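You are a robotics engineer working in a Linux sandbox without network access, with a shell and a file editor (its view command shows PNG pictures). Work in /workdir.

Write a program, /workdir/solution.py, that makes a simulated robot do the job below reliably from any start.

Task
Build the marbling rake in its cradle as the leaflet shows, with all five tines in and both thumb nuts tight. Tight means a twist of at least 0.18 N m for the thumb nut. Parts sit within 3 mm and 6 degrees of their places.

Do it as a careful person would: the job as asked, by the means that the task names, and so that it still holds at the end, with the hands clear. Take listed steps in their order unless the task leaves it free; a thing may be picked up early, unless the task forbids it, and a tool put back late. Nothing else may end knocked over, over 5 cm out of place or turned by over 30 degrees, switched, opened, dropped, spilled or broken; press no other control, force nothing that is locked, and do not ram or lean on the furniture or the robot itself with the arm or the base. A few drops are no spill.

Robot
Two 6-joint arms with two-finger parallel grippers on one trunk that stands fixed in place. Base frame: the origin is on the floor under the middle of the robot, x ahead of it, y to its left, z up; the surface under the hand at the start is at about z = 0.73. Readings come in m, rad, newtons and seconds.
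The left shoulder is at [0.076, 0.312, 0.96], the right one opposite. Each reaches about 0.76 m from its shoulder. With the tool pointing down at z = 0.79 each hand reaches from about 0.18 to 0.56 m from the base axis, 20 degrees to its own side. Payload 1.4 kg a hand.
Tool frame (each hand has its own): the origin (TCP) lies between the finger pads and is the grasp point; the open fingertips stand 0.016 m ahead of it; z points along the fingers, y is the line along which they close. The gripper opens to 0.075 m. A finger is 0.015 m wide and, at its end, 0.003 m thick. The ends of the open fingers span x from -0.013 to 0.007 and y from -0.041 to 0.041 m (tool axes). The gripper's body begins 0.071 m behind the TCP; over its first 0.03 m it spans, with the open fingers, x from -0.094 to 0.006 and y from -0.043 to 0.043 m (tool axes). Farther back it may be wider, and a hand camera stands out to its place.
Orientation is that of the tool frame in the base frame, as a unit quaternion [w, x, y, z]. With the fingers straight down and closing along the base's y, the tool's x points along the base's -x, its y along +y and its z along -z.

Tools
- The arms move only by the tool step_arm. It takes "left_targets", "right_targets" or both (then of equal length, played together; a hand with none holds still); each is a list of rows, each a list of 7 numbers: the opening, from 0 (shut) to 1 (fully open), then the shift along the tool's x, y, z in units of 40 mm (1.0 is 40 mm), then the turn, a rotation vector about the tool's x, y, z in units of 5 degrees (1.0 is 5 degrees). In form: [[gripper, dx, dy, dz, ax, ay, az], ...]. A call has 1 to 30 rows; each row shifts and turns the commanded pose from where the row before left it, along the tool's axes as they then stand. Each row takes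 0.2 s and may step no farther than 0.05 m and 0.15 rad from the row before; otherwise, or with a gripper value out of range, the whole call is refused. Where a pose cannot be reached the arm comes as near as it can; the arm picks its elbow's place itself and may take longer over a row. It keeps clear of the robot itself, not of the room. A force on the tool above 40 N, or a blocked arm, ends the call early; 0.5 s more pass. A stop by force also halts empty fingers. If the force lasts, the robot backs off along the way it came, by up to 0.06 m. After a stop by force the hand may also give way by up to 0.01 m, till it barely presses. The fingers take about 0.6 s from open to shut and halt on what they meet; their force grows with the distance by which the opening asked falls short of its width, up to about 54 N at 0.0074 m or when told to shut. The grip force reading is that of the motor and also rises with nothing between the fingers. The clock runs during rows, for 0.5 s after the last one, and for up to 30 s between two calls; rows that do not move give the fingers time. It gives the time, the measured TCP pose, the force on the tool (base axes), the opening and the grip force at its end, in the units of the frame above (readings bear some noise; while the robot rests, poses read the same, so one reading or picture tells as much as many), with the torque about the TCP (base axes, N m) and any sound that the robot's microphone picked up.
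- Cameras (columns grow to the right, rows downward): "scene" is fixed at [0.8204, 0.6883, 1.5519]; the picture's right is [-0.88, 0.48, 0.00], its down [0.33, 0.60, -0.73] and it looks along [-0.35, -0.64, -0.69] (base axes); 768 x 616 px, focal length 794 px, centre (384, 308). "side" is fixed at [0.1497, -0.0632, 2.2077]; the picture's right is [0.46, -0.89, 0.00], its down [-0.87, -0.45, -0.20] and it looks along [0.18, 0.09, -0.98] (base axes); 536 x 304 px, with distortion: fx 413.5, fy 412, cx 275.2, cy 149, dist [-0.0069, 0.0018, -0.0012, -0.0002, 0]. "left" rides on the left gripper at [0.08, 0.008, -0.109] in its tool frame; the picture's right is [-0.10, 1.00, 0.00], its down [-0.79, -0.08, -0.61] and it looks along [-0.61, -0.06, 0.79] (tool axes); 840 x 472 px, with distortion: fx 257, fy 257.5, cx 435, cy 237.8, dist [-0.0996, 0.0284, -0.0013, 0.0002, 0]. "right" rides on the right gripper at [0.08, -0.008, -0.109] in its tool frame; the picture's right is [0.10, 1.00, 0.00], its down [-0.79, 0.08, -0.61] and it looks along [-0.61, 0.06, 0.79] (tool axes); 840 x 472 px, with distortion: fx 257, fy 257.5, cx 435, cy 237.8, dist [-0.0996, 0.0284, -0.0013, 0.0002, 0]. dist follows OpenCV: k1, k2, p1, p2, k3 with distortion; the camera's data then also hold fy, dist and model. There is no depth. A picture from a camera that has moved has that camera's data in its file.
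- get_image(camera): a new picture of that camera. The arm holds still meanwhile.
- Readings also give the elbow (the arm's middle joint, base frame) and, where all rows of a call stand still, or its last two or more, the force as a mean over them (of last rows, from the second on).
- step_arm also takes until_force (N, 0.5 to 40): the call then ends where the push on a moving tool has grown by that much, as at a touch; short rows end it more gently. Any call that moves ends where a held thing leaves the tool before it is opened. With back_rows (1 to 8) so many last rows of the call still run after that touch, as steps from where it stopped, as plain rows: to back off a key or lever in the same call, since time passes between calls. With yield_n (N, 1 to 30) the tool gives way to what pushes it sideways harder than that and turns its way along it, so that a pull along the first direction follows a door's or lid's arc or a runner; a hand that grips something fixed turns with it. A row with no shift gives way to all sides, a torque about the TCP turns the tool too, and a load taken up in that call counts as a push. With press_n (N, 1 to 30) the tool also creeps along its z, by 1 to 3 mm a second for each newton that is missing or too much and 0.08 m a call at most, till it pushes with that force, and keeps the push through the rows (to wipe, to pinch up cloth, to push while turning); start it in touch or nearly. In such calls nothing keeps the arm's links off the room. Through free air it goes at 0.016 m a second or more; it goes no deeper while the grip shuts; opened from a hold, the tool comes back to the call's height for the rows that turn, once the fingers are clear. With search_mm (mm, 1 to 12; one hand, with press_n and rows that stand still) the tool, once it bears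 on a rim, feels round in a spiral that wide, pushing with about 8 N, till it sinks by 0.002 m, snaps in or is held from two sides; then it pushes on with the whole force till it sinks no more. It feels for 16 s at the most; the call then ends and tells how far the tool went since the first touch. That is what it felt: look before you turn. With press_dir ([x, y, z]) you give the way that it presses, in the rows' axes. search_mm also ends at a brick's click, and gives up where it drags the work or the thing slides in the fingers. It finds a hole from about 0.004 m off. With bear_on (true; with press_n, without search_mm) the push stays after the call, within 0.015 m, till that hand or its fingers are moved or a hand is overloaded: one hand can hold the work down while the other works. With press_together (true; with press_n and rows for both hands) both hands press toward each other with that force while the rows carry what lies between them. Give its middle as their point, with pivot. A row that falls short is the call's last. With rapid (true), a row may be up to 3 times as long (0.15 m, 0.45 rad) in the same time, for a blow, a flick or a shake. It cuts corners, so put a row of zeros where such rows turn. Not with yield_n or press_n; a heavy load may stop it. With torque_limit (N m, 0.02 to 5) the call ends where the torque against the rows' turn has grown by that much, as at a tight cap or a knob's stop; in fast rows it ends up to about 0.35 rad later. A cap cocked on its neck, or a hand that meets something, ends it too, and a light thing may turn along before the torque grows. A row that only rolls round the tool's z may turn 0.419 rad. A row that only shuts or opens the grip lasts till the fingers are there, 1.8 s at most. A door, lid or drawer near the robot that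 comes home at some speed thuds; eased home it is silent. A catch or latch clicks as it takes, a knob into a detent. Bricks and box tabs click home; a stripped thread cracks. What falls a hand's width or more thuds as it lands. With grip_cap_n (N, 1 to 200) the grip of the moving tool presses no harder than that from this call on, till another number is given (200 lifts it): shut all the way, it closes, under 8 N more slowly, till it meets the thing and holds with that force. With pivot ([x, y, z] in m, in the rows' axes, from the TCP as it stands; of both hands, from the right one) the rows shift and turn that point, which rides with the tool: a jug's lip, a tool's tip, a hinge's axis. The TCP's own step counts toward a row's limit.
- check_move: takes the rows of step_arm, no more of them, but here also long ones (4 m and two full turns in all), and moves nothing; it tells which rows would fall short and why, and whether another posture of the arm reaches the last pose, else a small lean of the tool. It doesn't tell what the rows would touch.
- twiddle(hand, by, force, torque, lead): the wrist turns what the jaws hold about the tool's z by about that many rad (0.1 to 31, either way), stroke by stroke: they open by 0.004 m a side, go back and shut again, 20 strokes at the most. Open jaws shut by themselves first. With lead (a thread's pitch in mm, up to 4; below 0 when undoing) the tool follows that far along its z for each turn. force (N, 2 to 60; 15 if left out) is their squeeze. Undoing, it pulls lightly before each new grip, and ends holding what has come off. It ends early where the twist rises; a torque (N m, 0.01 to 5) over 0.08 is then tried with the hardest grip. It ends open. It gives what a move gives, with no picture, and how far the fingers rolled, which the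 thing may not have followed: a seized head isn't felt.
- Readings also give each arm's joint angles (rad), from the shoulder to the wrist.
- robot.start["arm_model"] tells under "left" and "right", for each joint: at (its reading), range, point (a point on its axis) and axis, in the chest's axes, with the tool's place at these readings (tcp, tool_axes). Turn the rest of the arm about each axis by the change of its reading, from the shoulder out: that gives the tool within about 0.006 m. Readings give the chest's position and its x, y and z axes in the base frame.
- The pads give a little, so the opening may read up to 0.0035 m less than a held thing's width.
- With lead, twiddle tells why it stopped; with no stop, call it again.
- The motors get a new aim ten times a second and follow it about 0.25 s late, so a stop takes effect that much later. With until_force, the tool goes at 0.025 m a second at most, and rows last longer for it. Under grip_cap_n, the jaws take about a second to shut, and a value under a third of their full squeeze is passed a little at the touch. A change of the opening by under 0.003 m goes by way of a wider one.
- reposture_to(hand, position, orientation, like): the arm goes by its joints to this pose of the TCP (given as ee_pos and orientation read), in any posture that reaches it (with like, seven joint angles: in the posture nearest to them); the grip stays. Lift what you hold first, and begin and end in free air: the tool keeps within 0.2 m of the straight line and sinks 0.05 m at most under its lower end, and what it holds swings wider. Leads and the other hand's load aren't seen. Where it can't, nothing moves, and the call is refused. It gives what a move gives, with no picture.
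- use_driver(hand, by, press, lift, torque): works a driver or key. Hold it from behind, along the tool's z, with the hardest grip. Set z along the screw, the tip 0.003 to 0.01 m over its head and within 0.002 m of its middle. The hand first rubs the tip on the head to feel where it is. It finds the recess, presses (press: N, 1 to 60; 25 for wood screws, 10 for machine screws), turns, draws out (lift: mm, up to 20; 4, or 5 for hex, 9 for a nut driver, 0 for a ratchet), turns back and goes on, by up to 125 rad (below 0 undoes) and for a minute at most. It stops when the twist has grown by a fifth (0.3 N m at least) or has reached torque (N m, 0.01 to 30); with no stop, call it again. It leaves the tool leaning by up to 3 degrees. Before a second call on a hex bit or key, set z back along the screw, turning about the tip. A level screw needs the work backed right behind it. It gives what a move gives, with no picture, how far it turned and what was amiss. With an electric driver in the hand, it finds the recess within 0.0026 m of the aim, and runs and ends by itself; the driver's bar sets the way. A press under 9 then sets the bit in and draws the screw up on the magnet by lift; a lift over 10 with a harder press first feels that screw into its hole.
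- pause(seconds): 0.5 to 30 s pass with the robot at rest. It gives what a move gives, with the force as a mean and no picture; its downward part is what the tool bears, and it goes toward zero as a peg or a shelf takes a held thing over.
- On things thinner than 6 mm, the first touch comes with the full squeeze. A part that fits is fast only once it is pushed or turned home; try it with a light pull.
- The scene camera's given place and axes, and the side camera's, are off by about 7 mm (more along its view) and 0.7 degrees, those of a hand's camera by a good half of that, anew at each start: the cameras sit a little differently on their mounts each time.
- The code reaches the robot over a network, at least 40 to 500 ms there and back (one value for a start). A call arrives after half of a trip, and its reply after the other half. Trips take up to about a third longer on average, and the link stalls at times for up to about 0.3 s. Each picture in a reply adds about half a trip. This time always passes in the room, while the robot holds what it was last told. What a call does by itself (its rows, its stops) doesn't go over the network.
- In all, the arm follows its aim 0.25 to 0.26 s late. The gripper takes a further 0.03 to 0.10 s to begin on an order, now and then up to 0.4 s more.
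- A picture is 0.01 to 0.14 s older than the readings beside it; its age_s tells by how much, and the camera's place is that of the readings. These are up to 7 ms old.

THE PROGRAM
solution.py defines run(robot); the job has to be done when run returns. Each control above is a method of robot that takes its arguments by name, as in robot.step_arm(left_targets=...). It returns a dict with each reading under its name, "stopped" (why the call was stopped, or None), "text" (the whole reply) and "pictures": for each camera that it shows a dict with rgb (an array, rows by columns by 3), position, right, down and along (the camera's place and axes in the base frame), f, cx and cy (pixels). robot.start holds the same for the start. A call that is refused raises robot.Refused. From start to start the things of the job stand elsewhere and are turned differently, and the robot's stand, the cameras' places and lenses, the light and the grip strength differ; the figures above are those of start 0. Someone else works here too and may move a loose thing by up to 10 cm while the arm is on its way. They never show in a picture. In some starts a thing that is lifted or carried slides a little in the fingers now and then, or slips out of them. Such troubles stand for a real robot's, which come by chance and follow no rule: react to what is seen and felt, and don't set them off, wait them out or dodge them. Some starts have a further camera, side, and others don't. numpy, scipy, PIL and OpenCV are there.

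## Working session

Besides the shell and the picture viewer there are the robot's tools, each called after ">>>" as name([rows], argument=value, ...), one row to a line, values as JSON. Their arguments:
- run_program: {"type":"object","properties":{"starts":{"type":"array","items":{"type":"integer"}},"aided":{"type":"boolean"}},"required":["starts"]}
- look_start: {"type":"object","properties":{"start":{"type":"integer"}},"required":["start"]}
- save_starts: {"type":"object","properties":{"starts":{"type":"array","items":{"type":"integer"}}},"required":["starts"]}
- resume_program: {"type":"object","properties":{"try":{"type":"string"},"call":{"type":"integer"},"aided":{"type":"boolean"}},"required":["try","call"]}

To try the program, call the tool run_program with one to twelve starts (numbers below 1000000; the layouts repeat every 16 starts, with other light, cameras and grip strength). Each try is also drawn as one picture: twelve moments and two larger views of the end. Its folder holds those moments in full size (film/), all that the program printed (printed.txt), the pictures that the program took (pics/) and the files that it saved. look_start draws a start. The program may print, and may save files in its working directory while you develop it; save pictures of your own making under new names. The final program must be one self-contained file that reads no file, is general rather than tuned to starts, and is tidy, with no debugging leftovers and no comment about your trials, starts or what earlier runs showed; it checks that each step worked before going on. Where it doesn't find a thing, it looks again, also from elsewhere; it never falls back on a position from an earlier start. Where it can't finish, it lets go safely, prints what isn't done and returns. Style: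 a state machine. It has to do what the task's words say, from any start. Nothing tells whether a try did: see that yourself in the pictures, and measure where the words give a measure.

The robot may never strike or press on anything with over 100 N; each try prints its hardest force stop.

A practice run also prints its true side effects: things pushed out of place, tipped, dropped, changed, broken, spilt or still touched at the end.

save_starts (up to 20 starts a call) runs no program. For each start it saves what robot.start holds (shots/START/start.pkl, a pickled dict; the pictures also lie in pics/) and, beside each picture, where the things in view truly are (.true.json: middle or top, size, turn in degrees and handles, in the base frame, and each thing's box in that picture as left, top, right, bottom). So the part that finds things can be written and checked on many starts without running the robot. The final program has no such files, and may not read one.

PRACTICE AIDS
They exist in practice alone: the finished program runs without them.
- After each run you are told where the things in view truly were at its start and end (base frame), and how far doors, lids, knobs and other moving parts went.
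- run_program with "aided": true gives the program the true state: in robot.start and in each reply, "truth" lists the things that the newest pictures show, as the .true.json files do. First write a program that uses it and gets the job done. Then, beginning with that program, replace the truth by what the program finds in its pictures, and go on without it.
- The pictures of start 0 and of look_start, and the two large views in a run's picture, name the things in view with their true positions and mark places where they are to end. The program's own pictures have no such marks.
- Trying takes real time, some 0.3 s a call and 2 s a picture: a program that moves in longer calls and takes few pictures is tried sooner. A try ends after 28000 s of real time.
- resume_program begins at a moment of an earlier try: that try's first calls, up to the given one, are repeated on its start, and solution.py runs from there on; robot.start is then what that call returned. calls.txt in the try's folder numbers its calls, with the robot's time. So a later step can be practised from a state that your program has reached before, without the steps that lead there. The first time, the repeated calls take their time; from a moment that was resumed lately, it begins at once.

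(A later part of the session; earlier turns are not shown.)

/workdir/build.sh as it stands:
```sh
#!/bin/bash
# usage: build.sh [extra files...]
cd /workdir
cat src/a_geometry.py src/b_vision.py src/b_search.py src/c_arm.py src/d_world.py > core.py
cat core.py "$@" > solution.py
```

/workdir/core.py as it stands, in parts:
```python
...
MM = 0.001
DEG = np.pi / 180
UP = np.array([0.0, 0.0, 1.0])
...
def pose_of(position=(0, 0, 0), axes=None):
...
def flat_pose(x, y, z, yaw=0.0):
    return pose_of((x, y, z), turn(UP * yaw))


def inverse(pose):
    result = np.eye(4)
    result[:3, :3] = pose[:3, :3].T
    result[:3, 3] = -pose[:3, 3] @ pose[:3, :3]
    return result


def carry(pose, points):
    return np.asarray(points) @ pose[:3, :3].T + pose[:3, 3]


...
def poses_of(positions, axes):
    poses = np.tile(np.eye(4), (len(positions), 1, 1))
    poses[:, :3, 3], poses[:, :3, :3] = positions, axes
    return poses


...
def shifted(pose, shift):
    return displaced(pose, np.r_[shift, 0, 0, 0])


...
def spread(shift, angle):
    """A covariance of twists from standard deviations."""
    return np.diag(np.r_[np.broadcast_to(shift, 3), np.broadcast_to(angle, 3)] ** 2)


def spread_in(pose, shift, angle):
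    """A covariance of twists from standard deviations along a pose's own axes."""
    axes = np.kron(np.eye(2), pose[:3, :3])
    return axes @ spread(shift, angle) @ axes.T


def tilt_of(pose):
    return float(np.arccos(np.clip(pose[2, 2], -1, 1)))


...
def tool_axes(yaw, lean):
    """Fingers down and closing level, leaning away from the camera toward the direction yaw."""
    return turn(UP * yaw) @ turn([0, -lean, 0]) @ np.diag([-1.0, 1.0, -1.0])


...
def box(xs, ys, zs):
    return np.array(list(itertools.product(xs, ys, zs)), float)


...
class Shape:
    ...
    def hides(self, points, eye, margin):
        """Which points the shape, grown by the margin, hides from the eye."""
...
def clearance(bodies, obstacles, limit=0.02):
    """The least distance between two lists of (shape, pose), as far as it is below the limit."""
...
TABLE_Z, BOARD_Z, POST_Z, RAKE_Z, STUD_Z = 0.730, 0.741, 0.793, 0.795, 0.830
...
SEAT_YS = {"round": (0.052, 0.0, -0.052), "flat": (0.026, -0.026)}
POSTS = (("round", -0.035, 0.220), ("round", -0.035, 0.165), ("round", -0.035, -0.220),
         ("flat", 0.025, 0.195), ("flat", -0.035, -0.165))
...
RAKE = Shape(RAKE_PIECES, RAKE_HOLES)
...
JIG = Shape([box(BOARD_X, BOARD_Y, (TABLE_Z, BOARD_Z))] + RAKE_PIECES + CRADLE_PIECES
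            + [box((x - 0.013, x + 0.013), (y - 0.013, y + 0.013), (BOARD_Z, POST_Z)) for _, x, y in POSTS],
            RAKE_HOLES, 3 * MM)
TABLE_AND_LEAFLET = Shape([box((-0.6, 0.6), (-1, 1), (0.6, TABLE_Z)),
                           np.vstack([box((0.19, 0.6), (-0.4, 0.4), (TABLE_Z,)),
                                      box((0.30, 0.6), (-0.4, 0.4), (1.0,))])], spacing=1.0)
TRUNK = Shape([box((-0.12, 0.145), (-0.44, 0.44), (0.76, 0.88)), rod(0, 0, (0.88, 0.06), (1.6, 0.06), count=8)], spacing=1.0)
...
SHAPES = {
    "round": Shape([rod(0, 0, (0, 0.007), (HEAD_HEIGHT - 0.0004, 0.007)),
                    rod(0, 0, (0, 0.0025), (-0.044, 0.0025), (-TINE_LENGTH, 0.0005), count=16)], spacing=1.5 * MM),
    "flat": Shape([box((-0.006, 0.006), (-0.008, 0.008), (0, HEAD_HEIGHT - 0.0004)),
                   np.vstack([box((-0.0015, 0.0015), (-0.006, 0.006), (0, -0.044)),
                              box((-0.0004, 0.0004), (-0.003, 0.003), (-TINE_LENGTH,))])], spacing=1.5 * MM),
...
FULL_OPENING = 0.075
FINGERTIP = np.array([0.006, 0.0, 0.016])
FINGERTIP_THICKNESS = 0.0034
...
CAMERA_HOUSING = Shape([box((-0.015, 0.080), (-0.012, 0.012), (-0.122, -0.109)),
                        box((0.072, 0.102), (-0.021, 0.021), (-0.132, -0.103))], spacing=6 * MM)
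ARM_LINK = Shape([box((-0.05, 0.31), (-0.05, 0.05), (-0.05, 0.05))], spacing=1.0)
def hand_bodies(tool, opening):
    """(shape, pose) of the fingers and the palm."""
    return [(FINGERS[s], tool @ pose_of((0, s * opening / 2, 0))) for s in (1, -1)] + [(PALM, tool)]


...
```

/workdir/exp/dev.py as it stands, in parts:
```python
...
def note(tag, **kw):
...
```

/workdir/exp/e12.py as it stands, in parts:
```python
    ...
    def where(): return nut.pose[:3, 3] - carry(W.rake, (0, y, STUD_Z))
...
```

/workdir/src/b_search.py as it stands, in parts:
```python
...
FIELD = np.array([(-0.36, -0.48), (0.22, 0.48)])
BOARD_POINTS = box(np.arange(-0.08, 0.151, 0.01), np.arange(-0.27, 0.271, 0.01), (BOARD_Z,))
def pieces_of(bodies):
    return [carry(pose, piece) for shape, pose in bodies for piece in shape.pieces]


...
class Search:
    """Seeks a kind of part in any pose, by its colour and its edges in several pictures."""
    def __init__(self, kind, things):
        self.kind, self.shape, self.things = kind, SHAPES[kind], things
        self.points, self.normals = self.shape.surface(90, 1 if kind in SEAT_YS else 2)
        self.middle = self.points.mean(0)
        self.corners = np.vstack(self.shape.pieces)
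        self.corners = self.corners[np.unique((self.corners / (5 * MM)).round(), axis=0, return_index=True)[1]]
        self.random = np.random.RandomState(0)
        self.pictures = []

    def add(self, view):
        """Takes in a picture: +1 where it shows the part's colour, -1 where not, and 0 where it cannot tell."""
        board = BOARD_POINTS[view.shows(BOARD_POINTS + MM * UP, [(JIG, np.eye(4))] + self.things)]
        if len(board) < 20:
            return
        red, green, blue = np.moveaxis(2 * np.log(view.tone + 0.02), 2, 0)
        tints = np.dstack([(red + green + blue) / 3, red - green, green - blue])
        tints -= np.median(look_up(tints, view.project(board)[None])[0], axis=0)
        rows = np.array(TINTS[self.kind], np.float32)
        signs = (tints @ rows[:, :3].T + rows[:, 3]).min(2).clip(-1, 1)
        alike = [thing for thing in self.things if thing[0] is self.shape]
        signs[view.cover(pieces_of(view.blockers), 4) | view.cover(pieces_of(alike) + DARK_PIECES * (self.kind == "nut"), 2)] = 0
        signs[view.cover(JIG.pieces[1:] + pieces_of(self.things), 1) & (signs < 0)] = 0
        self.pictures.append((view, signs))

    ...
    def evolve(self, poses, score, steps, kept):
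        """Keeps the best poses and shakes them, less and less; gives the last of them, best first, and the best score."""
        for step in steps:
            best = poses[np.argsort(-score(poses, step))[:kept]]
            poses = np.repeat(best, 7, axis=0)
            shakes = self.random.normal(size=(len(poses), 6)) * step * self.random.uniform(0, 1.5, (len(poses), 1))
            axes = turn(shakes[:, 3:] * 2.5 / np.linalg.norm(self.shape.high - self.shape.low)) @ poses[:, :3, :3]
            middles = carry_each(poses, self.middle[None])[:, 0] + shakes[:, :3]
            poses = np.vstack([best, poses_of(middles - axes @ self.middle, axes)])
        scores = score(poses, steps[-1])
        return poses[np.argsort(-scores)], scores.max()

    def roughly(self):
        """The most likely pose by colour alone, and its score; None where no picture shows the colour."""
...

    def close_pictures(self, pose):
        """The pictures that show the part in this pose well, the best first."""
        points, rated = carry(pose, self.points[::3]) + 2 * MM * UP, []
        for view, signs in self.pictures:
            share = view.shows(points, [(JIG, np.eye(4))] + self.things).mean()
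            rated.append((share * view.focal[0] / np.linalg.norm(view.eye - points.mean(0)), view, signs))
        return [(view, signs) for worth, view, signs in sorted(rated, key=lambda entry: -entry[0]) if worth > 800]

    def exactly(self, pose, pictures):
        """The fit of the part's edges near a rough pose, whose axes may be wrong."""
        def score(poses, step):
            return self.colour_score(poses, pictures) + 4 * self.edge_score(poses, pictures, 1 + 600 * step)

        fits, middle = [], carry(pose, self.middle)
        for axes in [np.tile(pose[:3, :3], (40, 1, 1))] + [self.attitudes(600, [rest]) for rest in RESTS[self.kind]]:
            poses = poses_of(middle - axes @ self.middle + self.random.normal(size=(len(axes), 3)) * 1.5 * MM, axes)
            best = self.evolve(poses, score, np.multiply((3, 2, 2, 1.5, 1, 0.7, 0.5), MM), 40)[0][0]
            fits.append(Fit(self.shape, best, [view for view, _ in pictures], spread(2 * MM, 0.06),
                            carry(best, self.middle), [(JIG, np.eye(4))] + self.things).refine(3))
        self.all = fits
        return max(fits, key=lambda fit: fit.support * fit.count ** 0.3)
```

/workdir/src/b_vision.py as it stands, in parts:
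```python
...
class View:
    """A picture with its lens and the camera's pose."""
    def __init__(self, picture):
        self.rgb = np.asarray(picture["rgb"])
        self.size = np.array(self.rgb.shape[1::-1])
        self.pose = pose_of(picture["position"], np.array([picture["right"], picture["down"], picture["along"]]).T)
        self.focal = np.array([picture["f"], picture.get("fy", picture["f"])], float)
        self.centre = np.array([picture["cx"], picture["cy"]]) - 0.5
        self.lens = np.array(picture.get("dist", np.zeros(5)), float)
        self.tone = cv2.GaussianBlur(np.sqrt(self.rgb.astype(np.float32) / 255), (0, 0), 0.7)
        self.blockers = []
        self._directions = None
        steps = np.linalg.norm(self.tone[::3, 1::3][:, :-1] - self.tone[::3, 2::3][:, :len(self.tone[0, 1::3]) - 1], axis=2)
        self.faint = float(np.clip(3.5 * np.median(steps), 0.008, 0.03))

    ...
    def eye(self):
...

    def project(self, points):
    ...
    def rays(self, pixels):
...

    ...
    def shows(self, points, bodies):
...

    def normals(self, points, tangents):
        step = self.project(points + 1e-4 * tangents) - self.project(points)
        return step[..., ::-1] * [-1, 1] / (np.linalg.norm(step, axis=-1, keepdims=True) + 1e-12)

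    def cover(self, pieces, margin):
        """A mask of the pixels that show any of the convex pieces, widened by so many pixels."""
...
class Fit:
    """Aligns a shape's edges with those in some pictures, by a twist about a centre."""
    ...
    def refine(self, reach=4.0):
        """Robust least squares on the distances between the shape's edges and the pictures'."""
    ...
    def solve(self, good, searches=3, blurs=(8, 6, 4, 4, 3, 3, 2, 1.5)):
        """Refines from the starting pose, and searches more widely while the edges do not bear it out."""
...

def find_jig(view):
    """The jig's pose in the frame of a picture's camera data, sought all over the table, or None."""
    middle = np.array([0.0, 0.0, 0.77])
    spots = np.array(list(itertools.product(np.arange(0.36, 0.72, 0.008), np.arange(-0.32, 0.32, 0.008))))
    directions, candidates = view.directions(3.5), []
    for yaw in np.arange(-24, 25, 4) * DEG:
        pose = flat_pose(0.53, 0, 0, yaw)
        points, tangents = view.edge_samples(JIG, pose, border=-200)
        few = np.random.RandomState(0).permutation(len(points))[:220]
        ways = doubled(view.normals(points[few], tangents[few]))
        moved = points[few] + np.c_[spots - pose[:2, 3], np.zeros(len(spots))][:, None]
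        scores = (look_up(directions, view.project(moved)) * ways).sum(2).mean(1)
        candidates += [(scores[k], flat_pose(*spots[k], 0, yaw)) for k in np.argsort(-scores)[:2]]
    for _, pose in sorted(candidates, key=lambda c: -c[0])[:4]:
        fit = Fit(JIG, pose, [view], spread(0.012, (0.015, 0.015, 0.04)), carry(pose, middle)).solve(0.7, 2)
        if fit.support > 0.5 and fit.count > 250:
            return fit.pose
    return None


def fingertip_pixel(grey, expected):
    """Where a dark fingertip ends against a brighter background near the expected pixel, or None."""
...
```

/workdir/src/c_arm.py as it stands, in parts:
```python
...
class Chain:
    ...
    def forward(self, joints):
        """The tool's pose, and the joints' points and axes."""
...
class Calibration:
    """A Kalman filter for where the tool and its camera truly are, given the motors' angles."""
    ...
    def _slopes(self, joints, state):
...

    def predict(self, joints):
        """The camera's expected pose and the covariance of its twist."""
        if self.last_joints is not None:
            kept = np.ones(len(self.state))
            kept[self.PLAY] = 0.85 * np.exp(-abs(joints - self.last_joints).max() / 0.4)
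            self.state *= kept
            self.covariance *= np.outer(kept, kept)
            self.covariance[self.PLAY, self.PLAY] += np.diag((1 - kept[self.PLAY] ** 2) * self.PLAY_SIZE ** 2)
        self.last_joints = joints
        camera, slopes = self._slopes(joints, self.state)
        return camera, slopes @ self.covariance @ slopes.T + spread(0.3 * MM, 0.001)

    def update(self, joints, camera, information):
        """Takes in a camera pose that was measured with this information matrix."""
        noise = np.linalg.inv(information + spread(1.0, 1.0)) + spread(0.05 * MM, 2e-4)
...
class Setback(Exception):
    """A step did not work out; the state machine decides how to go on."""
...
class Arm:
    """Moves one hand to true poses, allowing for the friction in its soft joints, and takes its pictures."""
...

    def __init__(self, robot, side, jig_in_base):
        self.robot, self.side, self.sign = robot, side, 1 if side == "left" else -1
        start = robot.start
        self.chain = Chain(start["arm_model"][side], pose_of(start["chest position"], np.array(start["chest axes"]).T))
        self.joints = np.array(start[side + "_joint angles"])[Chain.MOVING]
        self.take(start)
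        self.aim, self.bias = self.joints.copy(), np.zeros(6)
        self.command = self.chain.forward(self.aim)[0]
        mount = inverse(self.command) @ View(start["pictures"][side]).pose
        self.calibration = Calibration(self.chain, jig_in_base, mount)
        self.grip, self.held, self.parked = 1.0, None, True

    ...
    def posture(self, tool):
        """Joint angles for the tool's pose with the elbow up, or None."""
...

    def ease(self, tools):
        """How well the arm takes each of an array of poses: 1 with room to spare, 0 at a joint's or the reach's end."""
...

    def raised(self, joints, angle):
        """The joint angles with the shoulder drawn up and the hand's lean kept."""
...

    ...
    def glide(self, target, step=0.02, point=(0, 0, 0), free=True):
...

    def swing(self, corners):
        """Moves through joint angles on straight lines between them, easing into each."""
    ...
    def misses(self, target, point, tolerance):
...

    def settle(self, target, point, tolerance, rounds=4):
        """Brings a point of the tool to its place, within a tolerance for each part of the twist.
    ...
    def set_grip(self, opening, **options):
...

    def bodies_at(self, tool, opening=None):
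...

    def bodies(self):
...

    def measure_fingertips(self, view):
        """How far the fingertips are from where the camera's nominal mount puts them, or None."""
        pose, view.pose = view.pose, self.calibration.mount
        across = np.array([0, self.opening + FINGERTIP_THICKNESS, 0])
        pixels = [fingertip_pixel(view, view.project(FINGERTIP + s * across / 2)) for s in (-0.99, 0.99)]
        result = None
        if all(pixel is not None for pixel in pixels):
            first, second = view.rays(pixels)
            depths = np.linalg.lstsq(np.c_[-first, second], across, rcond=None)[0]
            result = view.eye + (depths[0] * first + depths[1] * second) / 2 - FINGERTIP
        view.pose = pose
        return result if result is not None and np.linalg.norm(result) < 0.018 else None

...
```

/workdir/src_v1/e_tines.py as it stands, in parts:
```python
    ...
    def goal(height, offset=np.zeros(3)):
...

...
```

```bash
cd /workdir && python - <<'E'
s=open('src/b_vision.py').read()
s=s.replace('''        self.blockers = []
''','''        self.blockers, self.placed, self.doubt = [], True, np.zeros((6, 6))
''')
s=s.replace('''    def normals(self, points, tangents):''','''    def doubt_at(self, point):
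        """The covariance of the camera's twist, taken about another point."""
        lever = np.eye(6)
        lever[:3, 3:] = np.cross(np.eye(3), point - self.eye).T
        return lever @ self.doubt @ lever.T

    def normals(self, points, tangents):''')
s=s.replace('''def find_jig(view):
    """The jig's pose in the frame of a picture's camera data, sought all over the table, or None."""''','''def find_jig(view, slack):
    """The jig's pose in the frame of a picture's camera data, which may be off by the angle slack, or None."""''')
s=s.replace("spread(0.012, (0.015, 0.015, 0.04))","spread(0.012, (slack, slack, 0.04))")
open('src/b_vision.py','w').write(s)

s=open('src/c_arm.py').read()
s=s.replace('''        self.last_joints = joints
        camera, slopes = self._slopes(joints, self.state)
''','''        self.last_joints = joints
        return self.belief(joints)

    def belief(self, joints):
        camera, slopes = self._slopes(joints, self.state)
''')
s=s.replace('''    def __init__(self, robot, side, jig_in_base):
        self.robot, self.side, self.sign = robot, side, 1 if side == "left" else -1
        start = robot.start
''','''    def __init__(self, robot, side, jig_in_base):
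        self.robot, self.side, self.sign = robot, side, 1 if side == "left" else -1
        start = robot.start
        self.first_view = View(start["pictures"][side])
''').replace('inverse(self.command) @ View(start["pictures"][side]).pose','inverse(self.command) @ self.first_view.pose')
a=s.index("    def measure_fingertips")
s=s[:a]+'''    def links(self):
        """(shape, pose) of the upper arm and the forearm."""
        _, points, axes = self.chain.forward(self.joints)
        ways = np.diff(points[1:4], axis=0) - np.outer(np.diff(points[1:4], axis=0) @ axes[1], axes[1])
        ways /= np.linalg.norm(ways, axis=1, keepdims=True)
        return [(ARM_LINK, self.calibration.base @ pose_of(point, np.c_[way, axes[1], np.cross(way, axes[1])]))
                for point, way in zip(points[1:], ways)]

    def holds(self, width):
        return -4 * MM < self.opening - width < 2 * MM

    def mount_camera(self, views):
        """Corrects the camera's place on the hand by where pictures show the open fingertips; False if they do not."""
        view, across = self.first_view, np.array([0, self.opening + FINGERTIP_THICKNESS, 0])
        view.pose = self.calibration.mount
        greys = [other.rgb.astype(np.float32).mean(2) for other in [view] + views]
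        pixels = []
        for side in (-0.99, 0.99):
            found = (fingertip_pixel(grey, view.project(FINGERTIP + side * across / 2)) for grey in greys + [np.max(greys, axis=0)])
            found = np.array([pixel for pixel in found if pixel is not None]).reshape(-1, 2)
            agreeing = np.linalg.norm(found - found[:, None], axis=2) < 0.5
            if agreeing.sum() == len(found):
                return False
            pixels.append(found[agreeing[agreeing.sum(1).argmax()]].mean(0))
        first, second = view.rays(pixels)
        depths = np.linalg.lstsq(np.c_[-first, second], across, rcond=None)[0]
        offset = view.eye + (depths[0] * first + depths[1] * second) / 2 - FINGERTIP
        if np.linalg.norm(offset) > 0.02:
            return False
        self.calibration.mount[:3, 3] -= offset
        self.calibration.state[Calibration.FLANGE] += offset
        return True

    def look(self, things, other_arm):
        """Takes a picture and places it against the jig, which the things and the other arm may hide in part."""
        view = View(self.robot.get_image(camera=self.side)["pictures"][self.side])
        view.pose, view.doubt = self.calibration.predict(self.joints)
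        view.blockers = [body for body in self.bodies() if body[0] is not CAMERA_HOUSING] + other_arm
        rough = np.sqrt(view.doubt[3:, 3:].trace()) > 0.03
        fit = Fit(JIG, np.eye(4), [view], 2 * view.doubt, view.eye, things)
        fit.solve(0.8 if rough else 0.68, 5 if rough else 2, (10, 8, 6, 6, 4, 4, 3, 2, 1.5) if rough else (4, 3, 2, 1.5))
        view.support = fit.support
        view.placed = fit.support > 0.55 and fit.count > (300 if rough else 40)
        if view.placed:
            self.calibration.update(self.joints, inverse(fit.pose) @ view.pose, fit.information)
            view.pose, view.doubt = self.calibration.belief(self.joints)
        view.blockers = hand_bodies(self.tool, self.opening) + other_arm
        return view

'''
open('src/c_arm.py','w').write(s)

s=open('src/b_search.py').read()
s=s.replace("        self.all = fits\n","")
s=s.replace('''        return [(view, signs) for worth, view, signs in sorted(rated, key=lambda entry: -entry[0]) if worth > 800]
''','''        rated.sort(key=lambda entry: -entry[0])
        return [(view, signs) for worth, view, signs in rated[:3] if worth > 36 / min(self.size, 0.06)]

    def rule_out(self, pose):
        for view, signs in self.pictures:
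            signs[view.cover(pieces_of([(self.shape, pose)]), 2) & (signs > 0)] = 0
''').replace('"""The pictures that show the part in this pose well, the best first."""','"""Up to three pictures that show the part in this pose well, the best first."""')
s=s.replace("        self.middle = self.points.mean(0)\n","        self.middle, self.size = self.points.mean(0), np.linalg.norm(self.shape.high - self.shape.low)\n")
s=s.replace("2.5 / np.linalg.norm(self.shape.high - self.shape.low))","2.5 / self.size)")
s=s.replace("        if len(board) < 20:\n","        if len(board) < 20 or not view.placed:\n")
open('src/b_search.py','w').write(s)
E
cat > src/d_world.py <<'E'
# ---------------------------------------------------------------- the workplace

class Part:
    """A tine, the handle bar or a nut; its pose is None while it is not known."""

    def __init__(self, kind, pose=None):
        self.kind, self.shape, self.pose = kind, SHAPES[kind], pose
        self.name = {"handle": "handle bar", "nut": "thumb nut"}.get(kind, kind + " tine")
        self.in_hand, self.width = None, None
        self.stays_reachable, self.tight = False, False
        self.failed_grips = []

    def lost(self, why):
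        self.pose, self.stays_reachable, self.tight = None, False, False
        return Setback(f"the {self.name} {why}")


def limits(level, height, angle):
    """Tolerances for the parts of a twist."""
    return np.r_[level, level, height, np.broadcast_to(angle, 3)]


def best_of(bounds, factor):
    """The greatest product of a bound and its costly factor, which is 1 at most, and its index."""
    best = (0.0, None)
    for flat in np.argsort(-bounds, axis=None):
        index = np.unravel_index(flat, bounds.shape)
        if bounds[index] <= 1.03 * best[0]:
            break
        best = max(best, (bounds[index] * factor(*index), index), key=lambda choice: choice[0])
    return best


def ways_off(tool):
    """Directions in which a hand may come and go: straight up, and more and more along its fingers."""
    return [way / np.linalg.norm(way) for way in (UP, UP - tool[:3, 2], 0.2 * UP - tool[:3, 2])]


class Workplace:
    """What is known of the things on the table, and how the arms get about between them."""

    CALIBRATION_POSES = (((-0.19, 0.24, 0.96), 0, 10), ((-0.13, 0.12, 0.91), -30, 20), ((-0.10, 0.28, 0.90), -50, 5),
                         ((-0.10, 0.10, 0.89), 0, 40), ((-0.20, 0.36, 0.88), 0, 0), ((-0.22, 0.20, 0.88), -20, -10),
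                         ((-0.16, 0.30, 0.92), -35, 25), ((-0.24, 0.05, 0.90), 20, -5))

    def __init__(self, robot, jig_in_base, fixed_cameras):
        self.robot, self.fixed_cameras, self.base = robot, fixed_cameras, inverse(jig_in_base)
        self.parts = [Part(kind, flat_pose(x, y, POST_Z)) for kind, x, y in POSTS] + [Part("handle"), Part("nut"), Part("nut")]
        self.rake = np.eye(4)
        self.arms = [Arm(robot, side, jig_in_base) for side in ("left", "right")]
        self.spots = carry(self.base, box((0.29, 0.35), (-0.2, -0.1, 0, 0.1, 0.2), (0,)))[:, :2]
        self.random = np.random.RandomState(0)

    def lying_parts(self, *ignored):
        return [part for part in self.parts if part.pose is not None and part.in_hand is None and part not in ignored]

    def things(self, *ignored):
        return [(part.shape, part.pose) for part in self.lying_parts(*ignored)]

    def obstacles(self, *ignored):
        return [(JIG, np.eye(4)), (TABLE_AND_LEAFLET, np.eye(4)), (TRUNK, self.base)] + self.things(*ignored)

    def other(self, arm):
        return self.arms[arm is self.arms[0]]

    # ---- looking

    def look(self, arm):
        """A hand's picture, placed against the jig; it also tells how the rake head and a held part lie."""
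        view = arm.look(self.things(), self.other(arm).bodies() + self.other(arm).links())
        if arm.held:
            self.measure_held(arm, view)
        if view.placed and np.linalg.norm(view.eye - (0, 0, RAKE_Z)) < 0.25:
            hiding = self.things() + ([(arm.held.shape, arm.held.pose)] if arm.held else [])
            fit = Fit(RAKE, np.eye(4), [view], spread((MM, MM, 0.1 * MM), (0.001, 0.001, 0.005)), (0, 0, RAKE_Z), hiding)
            if fit.refine(3).support > 0.6 and fit.count > 60:
                self.rake = fit.pose
        return view

    def fixed_views(self):
        """New pictures of the cameras that stand in the room."""
        views = []
        for name, pose in self.fixed_cameras.items():
            views.append(View(self.robot.get_image(camera=name)["pictures"][name]))
            views[-1].pose = pose
            views[-1].blockers = [(TRUNK, self.base)] + [body for arm in self.arms for body in arm.bodies() + arm.links()]
        return views

    def fit(self, part, view, prior, centre=None):
        return Fit(part.shape, part.pose, [view], prior, centre, [(JIG, np.eye(4))] + self.things(part))

    def measure(self, part, view, prior=None):
        """Corrects a lying part's pose by a picture; gives the share of its edges that are there, or None if few are in view."""
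        if prior is None:
            in_hole = part.kind in SEAT_YS and tilt_of(part.pose) < 0.2
            prior = spread(0.3 * MM, 0.003) if in_hole else spread((2.5 * MM, 2.5 * MM, 0.7 * MM), (0.012, 0.012, 0.03))
        fit = self.fit(part, view, prior + view.doubt_at(part.pose[:3, 3])).solve(0.7, 2, (4, 3, 2, 1.5))
        part.support, part.count = fit.support, fit.count
        if fit.count < 15:
            return None
        if fit.support > 0.5:
            part.pose = fit.pose
        return fit.support

    def confirm(self, part, view, prior=None):
        """Like measure, but gives the part up for lost if the picture shows that it is not there."""
        support = self.measure(part, view, prior)
        if support is not None and support < 0.4:
            raise part.lost("is not where it was")

    def measure_held(self, arm, view):
        """Checks how a part lies between the fingers, and seeks it more widely if it seems to have slid."""
        part, tool = arm.held, arm.tool
        part.pose, pinch = tool @ part.in_hand, carry(tool, (0, 0, 0.012))
        fit = self.fit(part, view, spread_in(tool, 0.4 * MM, 0.008), pinch).refine(3)
        slid = self.fit(part, view, spread_in(tool, (3 * MM, 0.6 * MM, 3 * MM), (0.015, 0.1, 0.015)), pinch)
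        if fit.support < 0.7 and slid.solve(0.8, 3, (4, 3, 3, 2, 2, 1.5)).support > max(0.55, fit.support + 0.2):
            fit = slid
        part.pose, part.in_hand, part.support = fit.pose, inverse(tool) @ fit.pose, fit.support
        part.slid, part.count = fit is slid, fit.count

    def look_at(self, points, views):
        """Takes a hand's picture from where it adds the most to what the views show of the points."""
        places = self.random.uniform((-0.32, -0.45, 0.86), (0.14, 0.45, 1.0), (8000, 3))
        spins = Rotation.from_euler("ZYX", self.random.uniform((-2, -0.8, -0.6), (2, 0.5, 0.6), places.shape))
        tools = poses_of(places, spins.as_matrix() @ tool_axes(0, 0))
        eases = np.array([arm.ease(tools) for arm in self.arms])
        tools, owners = tools[eases.max(0) > 0.6], eases.argmax(0)[eases.max(0) > 0.6]
        cameras = tools @ self.arms[0].calibration.mount

        def sighting(eyes, targets):
            sights = targets - eyes[..., None, :]
            distances = np.linalg.norm(sights, axis=-1)
            return sights / distances[..., None], np.minimum(0.2 / distances, 1) * np.minimum(-1.4 * sights[..., 2] / distances, 1)

        def in_frame(targets):
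            x, y, z = np.moveaxis((targets - cameras[:, None, :3, 3]) @ cameras[:, :3, :3], 2, 0)
            return (abs(x) < 1.1 * z) * (y > -0.75 * z) * (y < np.where(abs(x) < 0.15 * z, 0.1, -0.2) * z)

        sights, gains = sighting(cameras[:, :3, 3], points)
        gains *= in_frame(points) * np.minimum(in_frame(BOARD_POINTS[::20]).sum(1) / 12 + 0.1, 1)[:, None]
        obstacles = self.obstacles()
        for view in views:
            sight, worth = sighting(view.eye, points)
            gains *= 1 - view.shows(points, obstacles) * worth * (0.4 + 0.55 * (sights * sight).sum(2).clip(0) ** 6)

        def share_seen(k):
            if clearance(self.arms[owners[k]].bodies_at(tools[k], FULL_OPENING), obstacles, 0.03) < 0.03:
                return 0.0
            hidden = np.any([shape.hides(carry(inverse(pose), points), carry(inverse(pose), cameras[k, :3, 3]), MM)
                             for shape, pose in obstacles], axis=0)
            return gains[k, ~hidden].sum() / gains[k].sum()

        _, index = best_of(gains.sum(1), share_seen)
        if index is None:
            return None
        arm = self.arms[owners[index]]
        self.travel(arm, tools[index])
        if arm.grip < 1:
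            arm.set_grip(FULL_OPENING)
        return self.look(arm)

    def find(self, part, views):
        """Finds a loose part in the views, to which it adds pictures from other places as far as needed."""
        search, spots = Search(part.kind, self.things()), []
        for view in views:
            search.add(view)
        for _ in range(16):
            pose, score = search.roughly()
            points = box(*(np.arange(low, high, 0.04) for low, high in FIELD.T), (BOARD_Z + 0.01,))
            if score > 0.5:
                points, pictures = carry(pose, search.points[::10]) + 3 * MM * UP, search.close_pictures(pose)
                looks = sum(np.linalg.norm(spot - points.mean(0)) < 0.03 for spot in spots)
                near = sum(np.linalg.norm(view.eye - points.mean(0)) < 0.24 for view, _ in pictures)
                if pictures and (near >= 2 or looks):
                    fit = search.exactly(pose, pictures)
                    note('exact', kind=part.kind, score=round(score, 2), at=fit.pose[:3, 3], tilt=round(tilt_of(fit.pose) / DEG), support=round(fit.support, 2), count=fit.count, n=len(pictures), near=near, looks=looks)
                    if fit.support > (0.7 if looks < 2 else 0.58) and len(pictures) + looks > 1:
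                        part.pose = fit.pose
                        return
                if looks >= 2:
                    search.rule_out(pose)
                    continue
                spots.append(points.mean(0))
            view = self.look_at(points, views)
            if view:
                views.append(view)
                search.add(view)
        raise Setback(f"a {part.name} is nowhere to be seen")

    def calibrate(self, arm):
        """Takes pictures from several postures, which place the arm against the jig and its camera on the hand."""
        views, mounted = [], False
        for place, yaw, lean in self.CALIBRATION_POSES:
            self.travel(arm, pose_of(np.multiply(place, (1, arm.sign, 1)), tool_axes(arm.sign * yaw * DEG, lean * DEG)))
            views.append(self.look(arm))
            if sum(view.placed for view in views) >= 4 and arm.mount_camera(views):
                return views
        raise Setback(f"the {arm.side} hand cannot be placed against the jig")

    # ---- moving

    def travel(self, arm, tool):
        """Brings a hand to the pose, with the other one out of the way."""
        self.park(self.other(arm))
        arm.parked = False
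        self.fly(arm, tool)

    def fly(self, arm, tool, room=0.012):
        """Goes to the pose through free air, raising the arm on the way as far as needed."""
        joints = arm.posture(tool)
        if joints is None:
            raise Setback(f"the {arm.side} arm cannot reach there")
        obstacles = self.obstacles() + self.other(arm).bodies()

        def gap(here):
            return clearance(arm.bodies_at(arm.calibration.tool(here)), obstacles, room)

        ends = [(end, gap(end)) for end in (arm.joints, joints)]
        routes = []
        for lift in (0, 0.07, 0.14, 0.24, 0.36, 0.5):
            corners = [arm.joints, *(arm.raised(end, lift) for end, _ in ends if lift), joints]
            way = np.vstack([np.linspace(a, b, int(abs(b - a).max() / 0.025) + 2) for a, b in zip(corners, corners[1:])])
            routes.append((min(gap(here) - min(room, *(free - MM + 0.1 * abs(here - end).max() for end, free in ends))
                               for here in way), corners))
            if routes[-1][0] >= 0:
                break
        spare, corners = max(routes, key=lambda route: route[0])
        if spare < -room / 2:
            raise Setback(f"the {arm.side} arm finds no free way")
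        arm.swing(corners[1:])

    def withdraw(self, arm, rise=0.035):
        """Draws the hand up out of a tight place, straight up unless there is more room along its fingers."""
        tool, obstacles = arm.tool, self.obstacles()
        ways = ways_off(tool)[:1 if arm.held and arm.held.kind != "nut" else 3]
        rooms = [min(clearance(arm.bodies_at(shifted(tool, far * way)), obstacles, 3 * MM) for far in (0.012, 0.024, 0.036))
                 for way in ways]
        way = ways[np.argmax(rooms - MM * np.arange(len(ways)))]
        arm.glide(shifted(tool, rise * way), 0.011)

    def let_go(self, arm, spare):
        """Opens the fingers a little and draws them away from what they held."""
        arm.set_grip(arm.opening + spare)
        if arm.held:
            arm.held.in_hand = arm.held = None
        self.withdraw(arm)

    def align(self, arm, goal, point, tolerance, looks=3, watched=None):
        """Looks and corrects by turns, till a point of the tool is at its goal; the goal may shift with what is seen."""
        for _ in range(looks):
            view = self.look(arm)
            if watched:
                self.confirm(watched, view)
            if not arm.misses(goal(), point, tolerance):
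                return
            arm.settle(goal(), point, tolerance)

    def park(self, arm):
        if not arm.parked:
            self.fly(arm, self.base @ pose_of((0.29, arm.sign * 0.40, 0.99), tool_axes(0, 0.1)))
            arm.parked = True

E
sed -i 's/        views, mounted = \[\], False/        views = []/' src/d_world.py; ./build.sh; python -c "import core"
```

```text
(no output)
```

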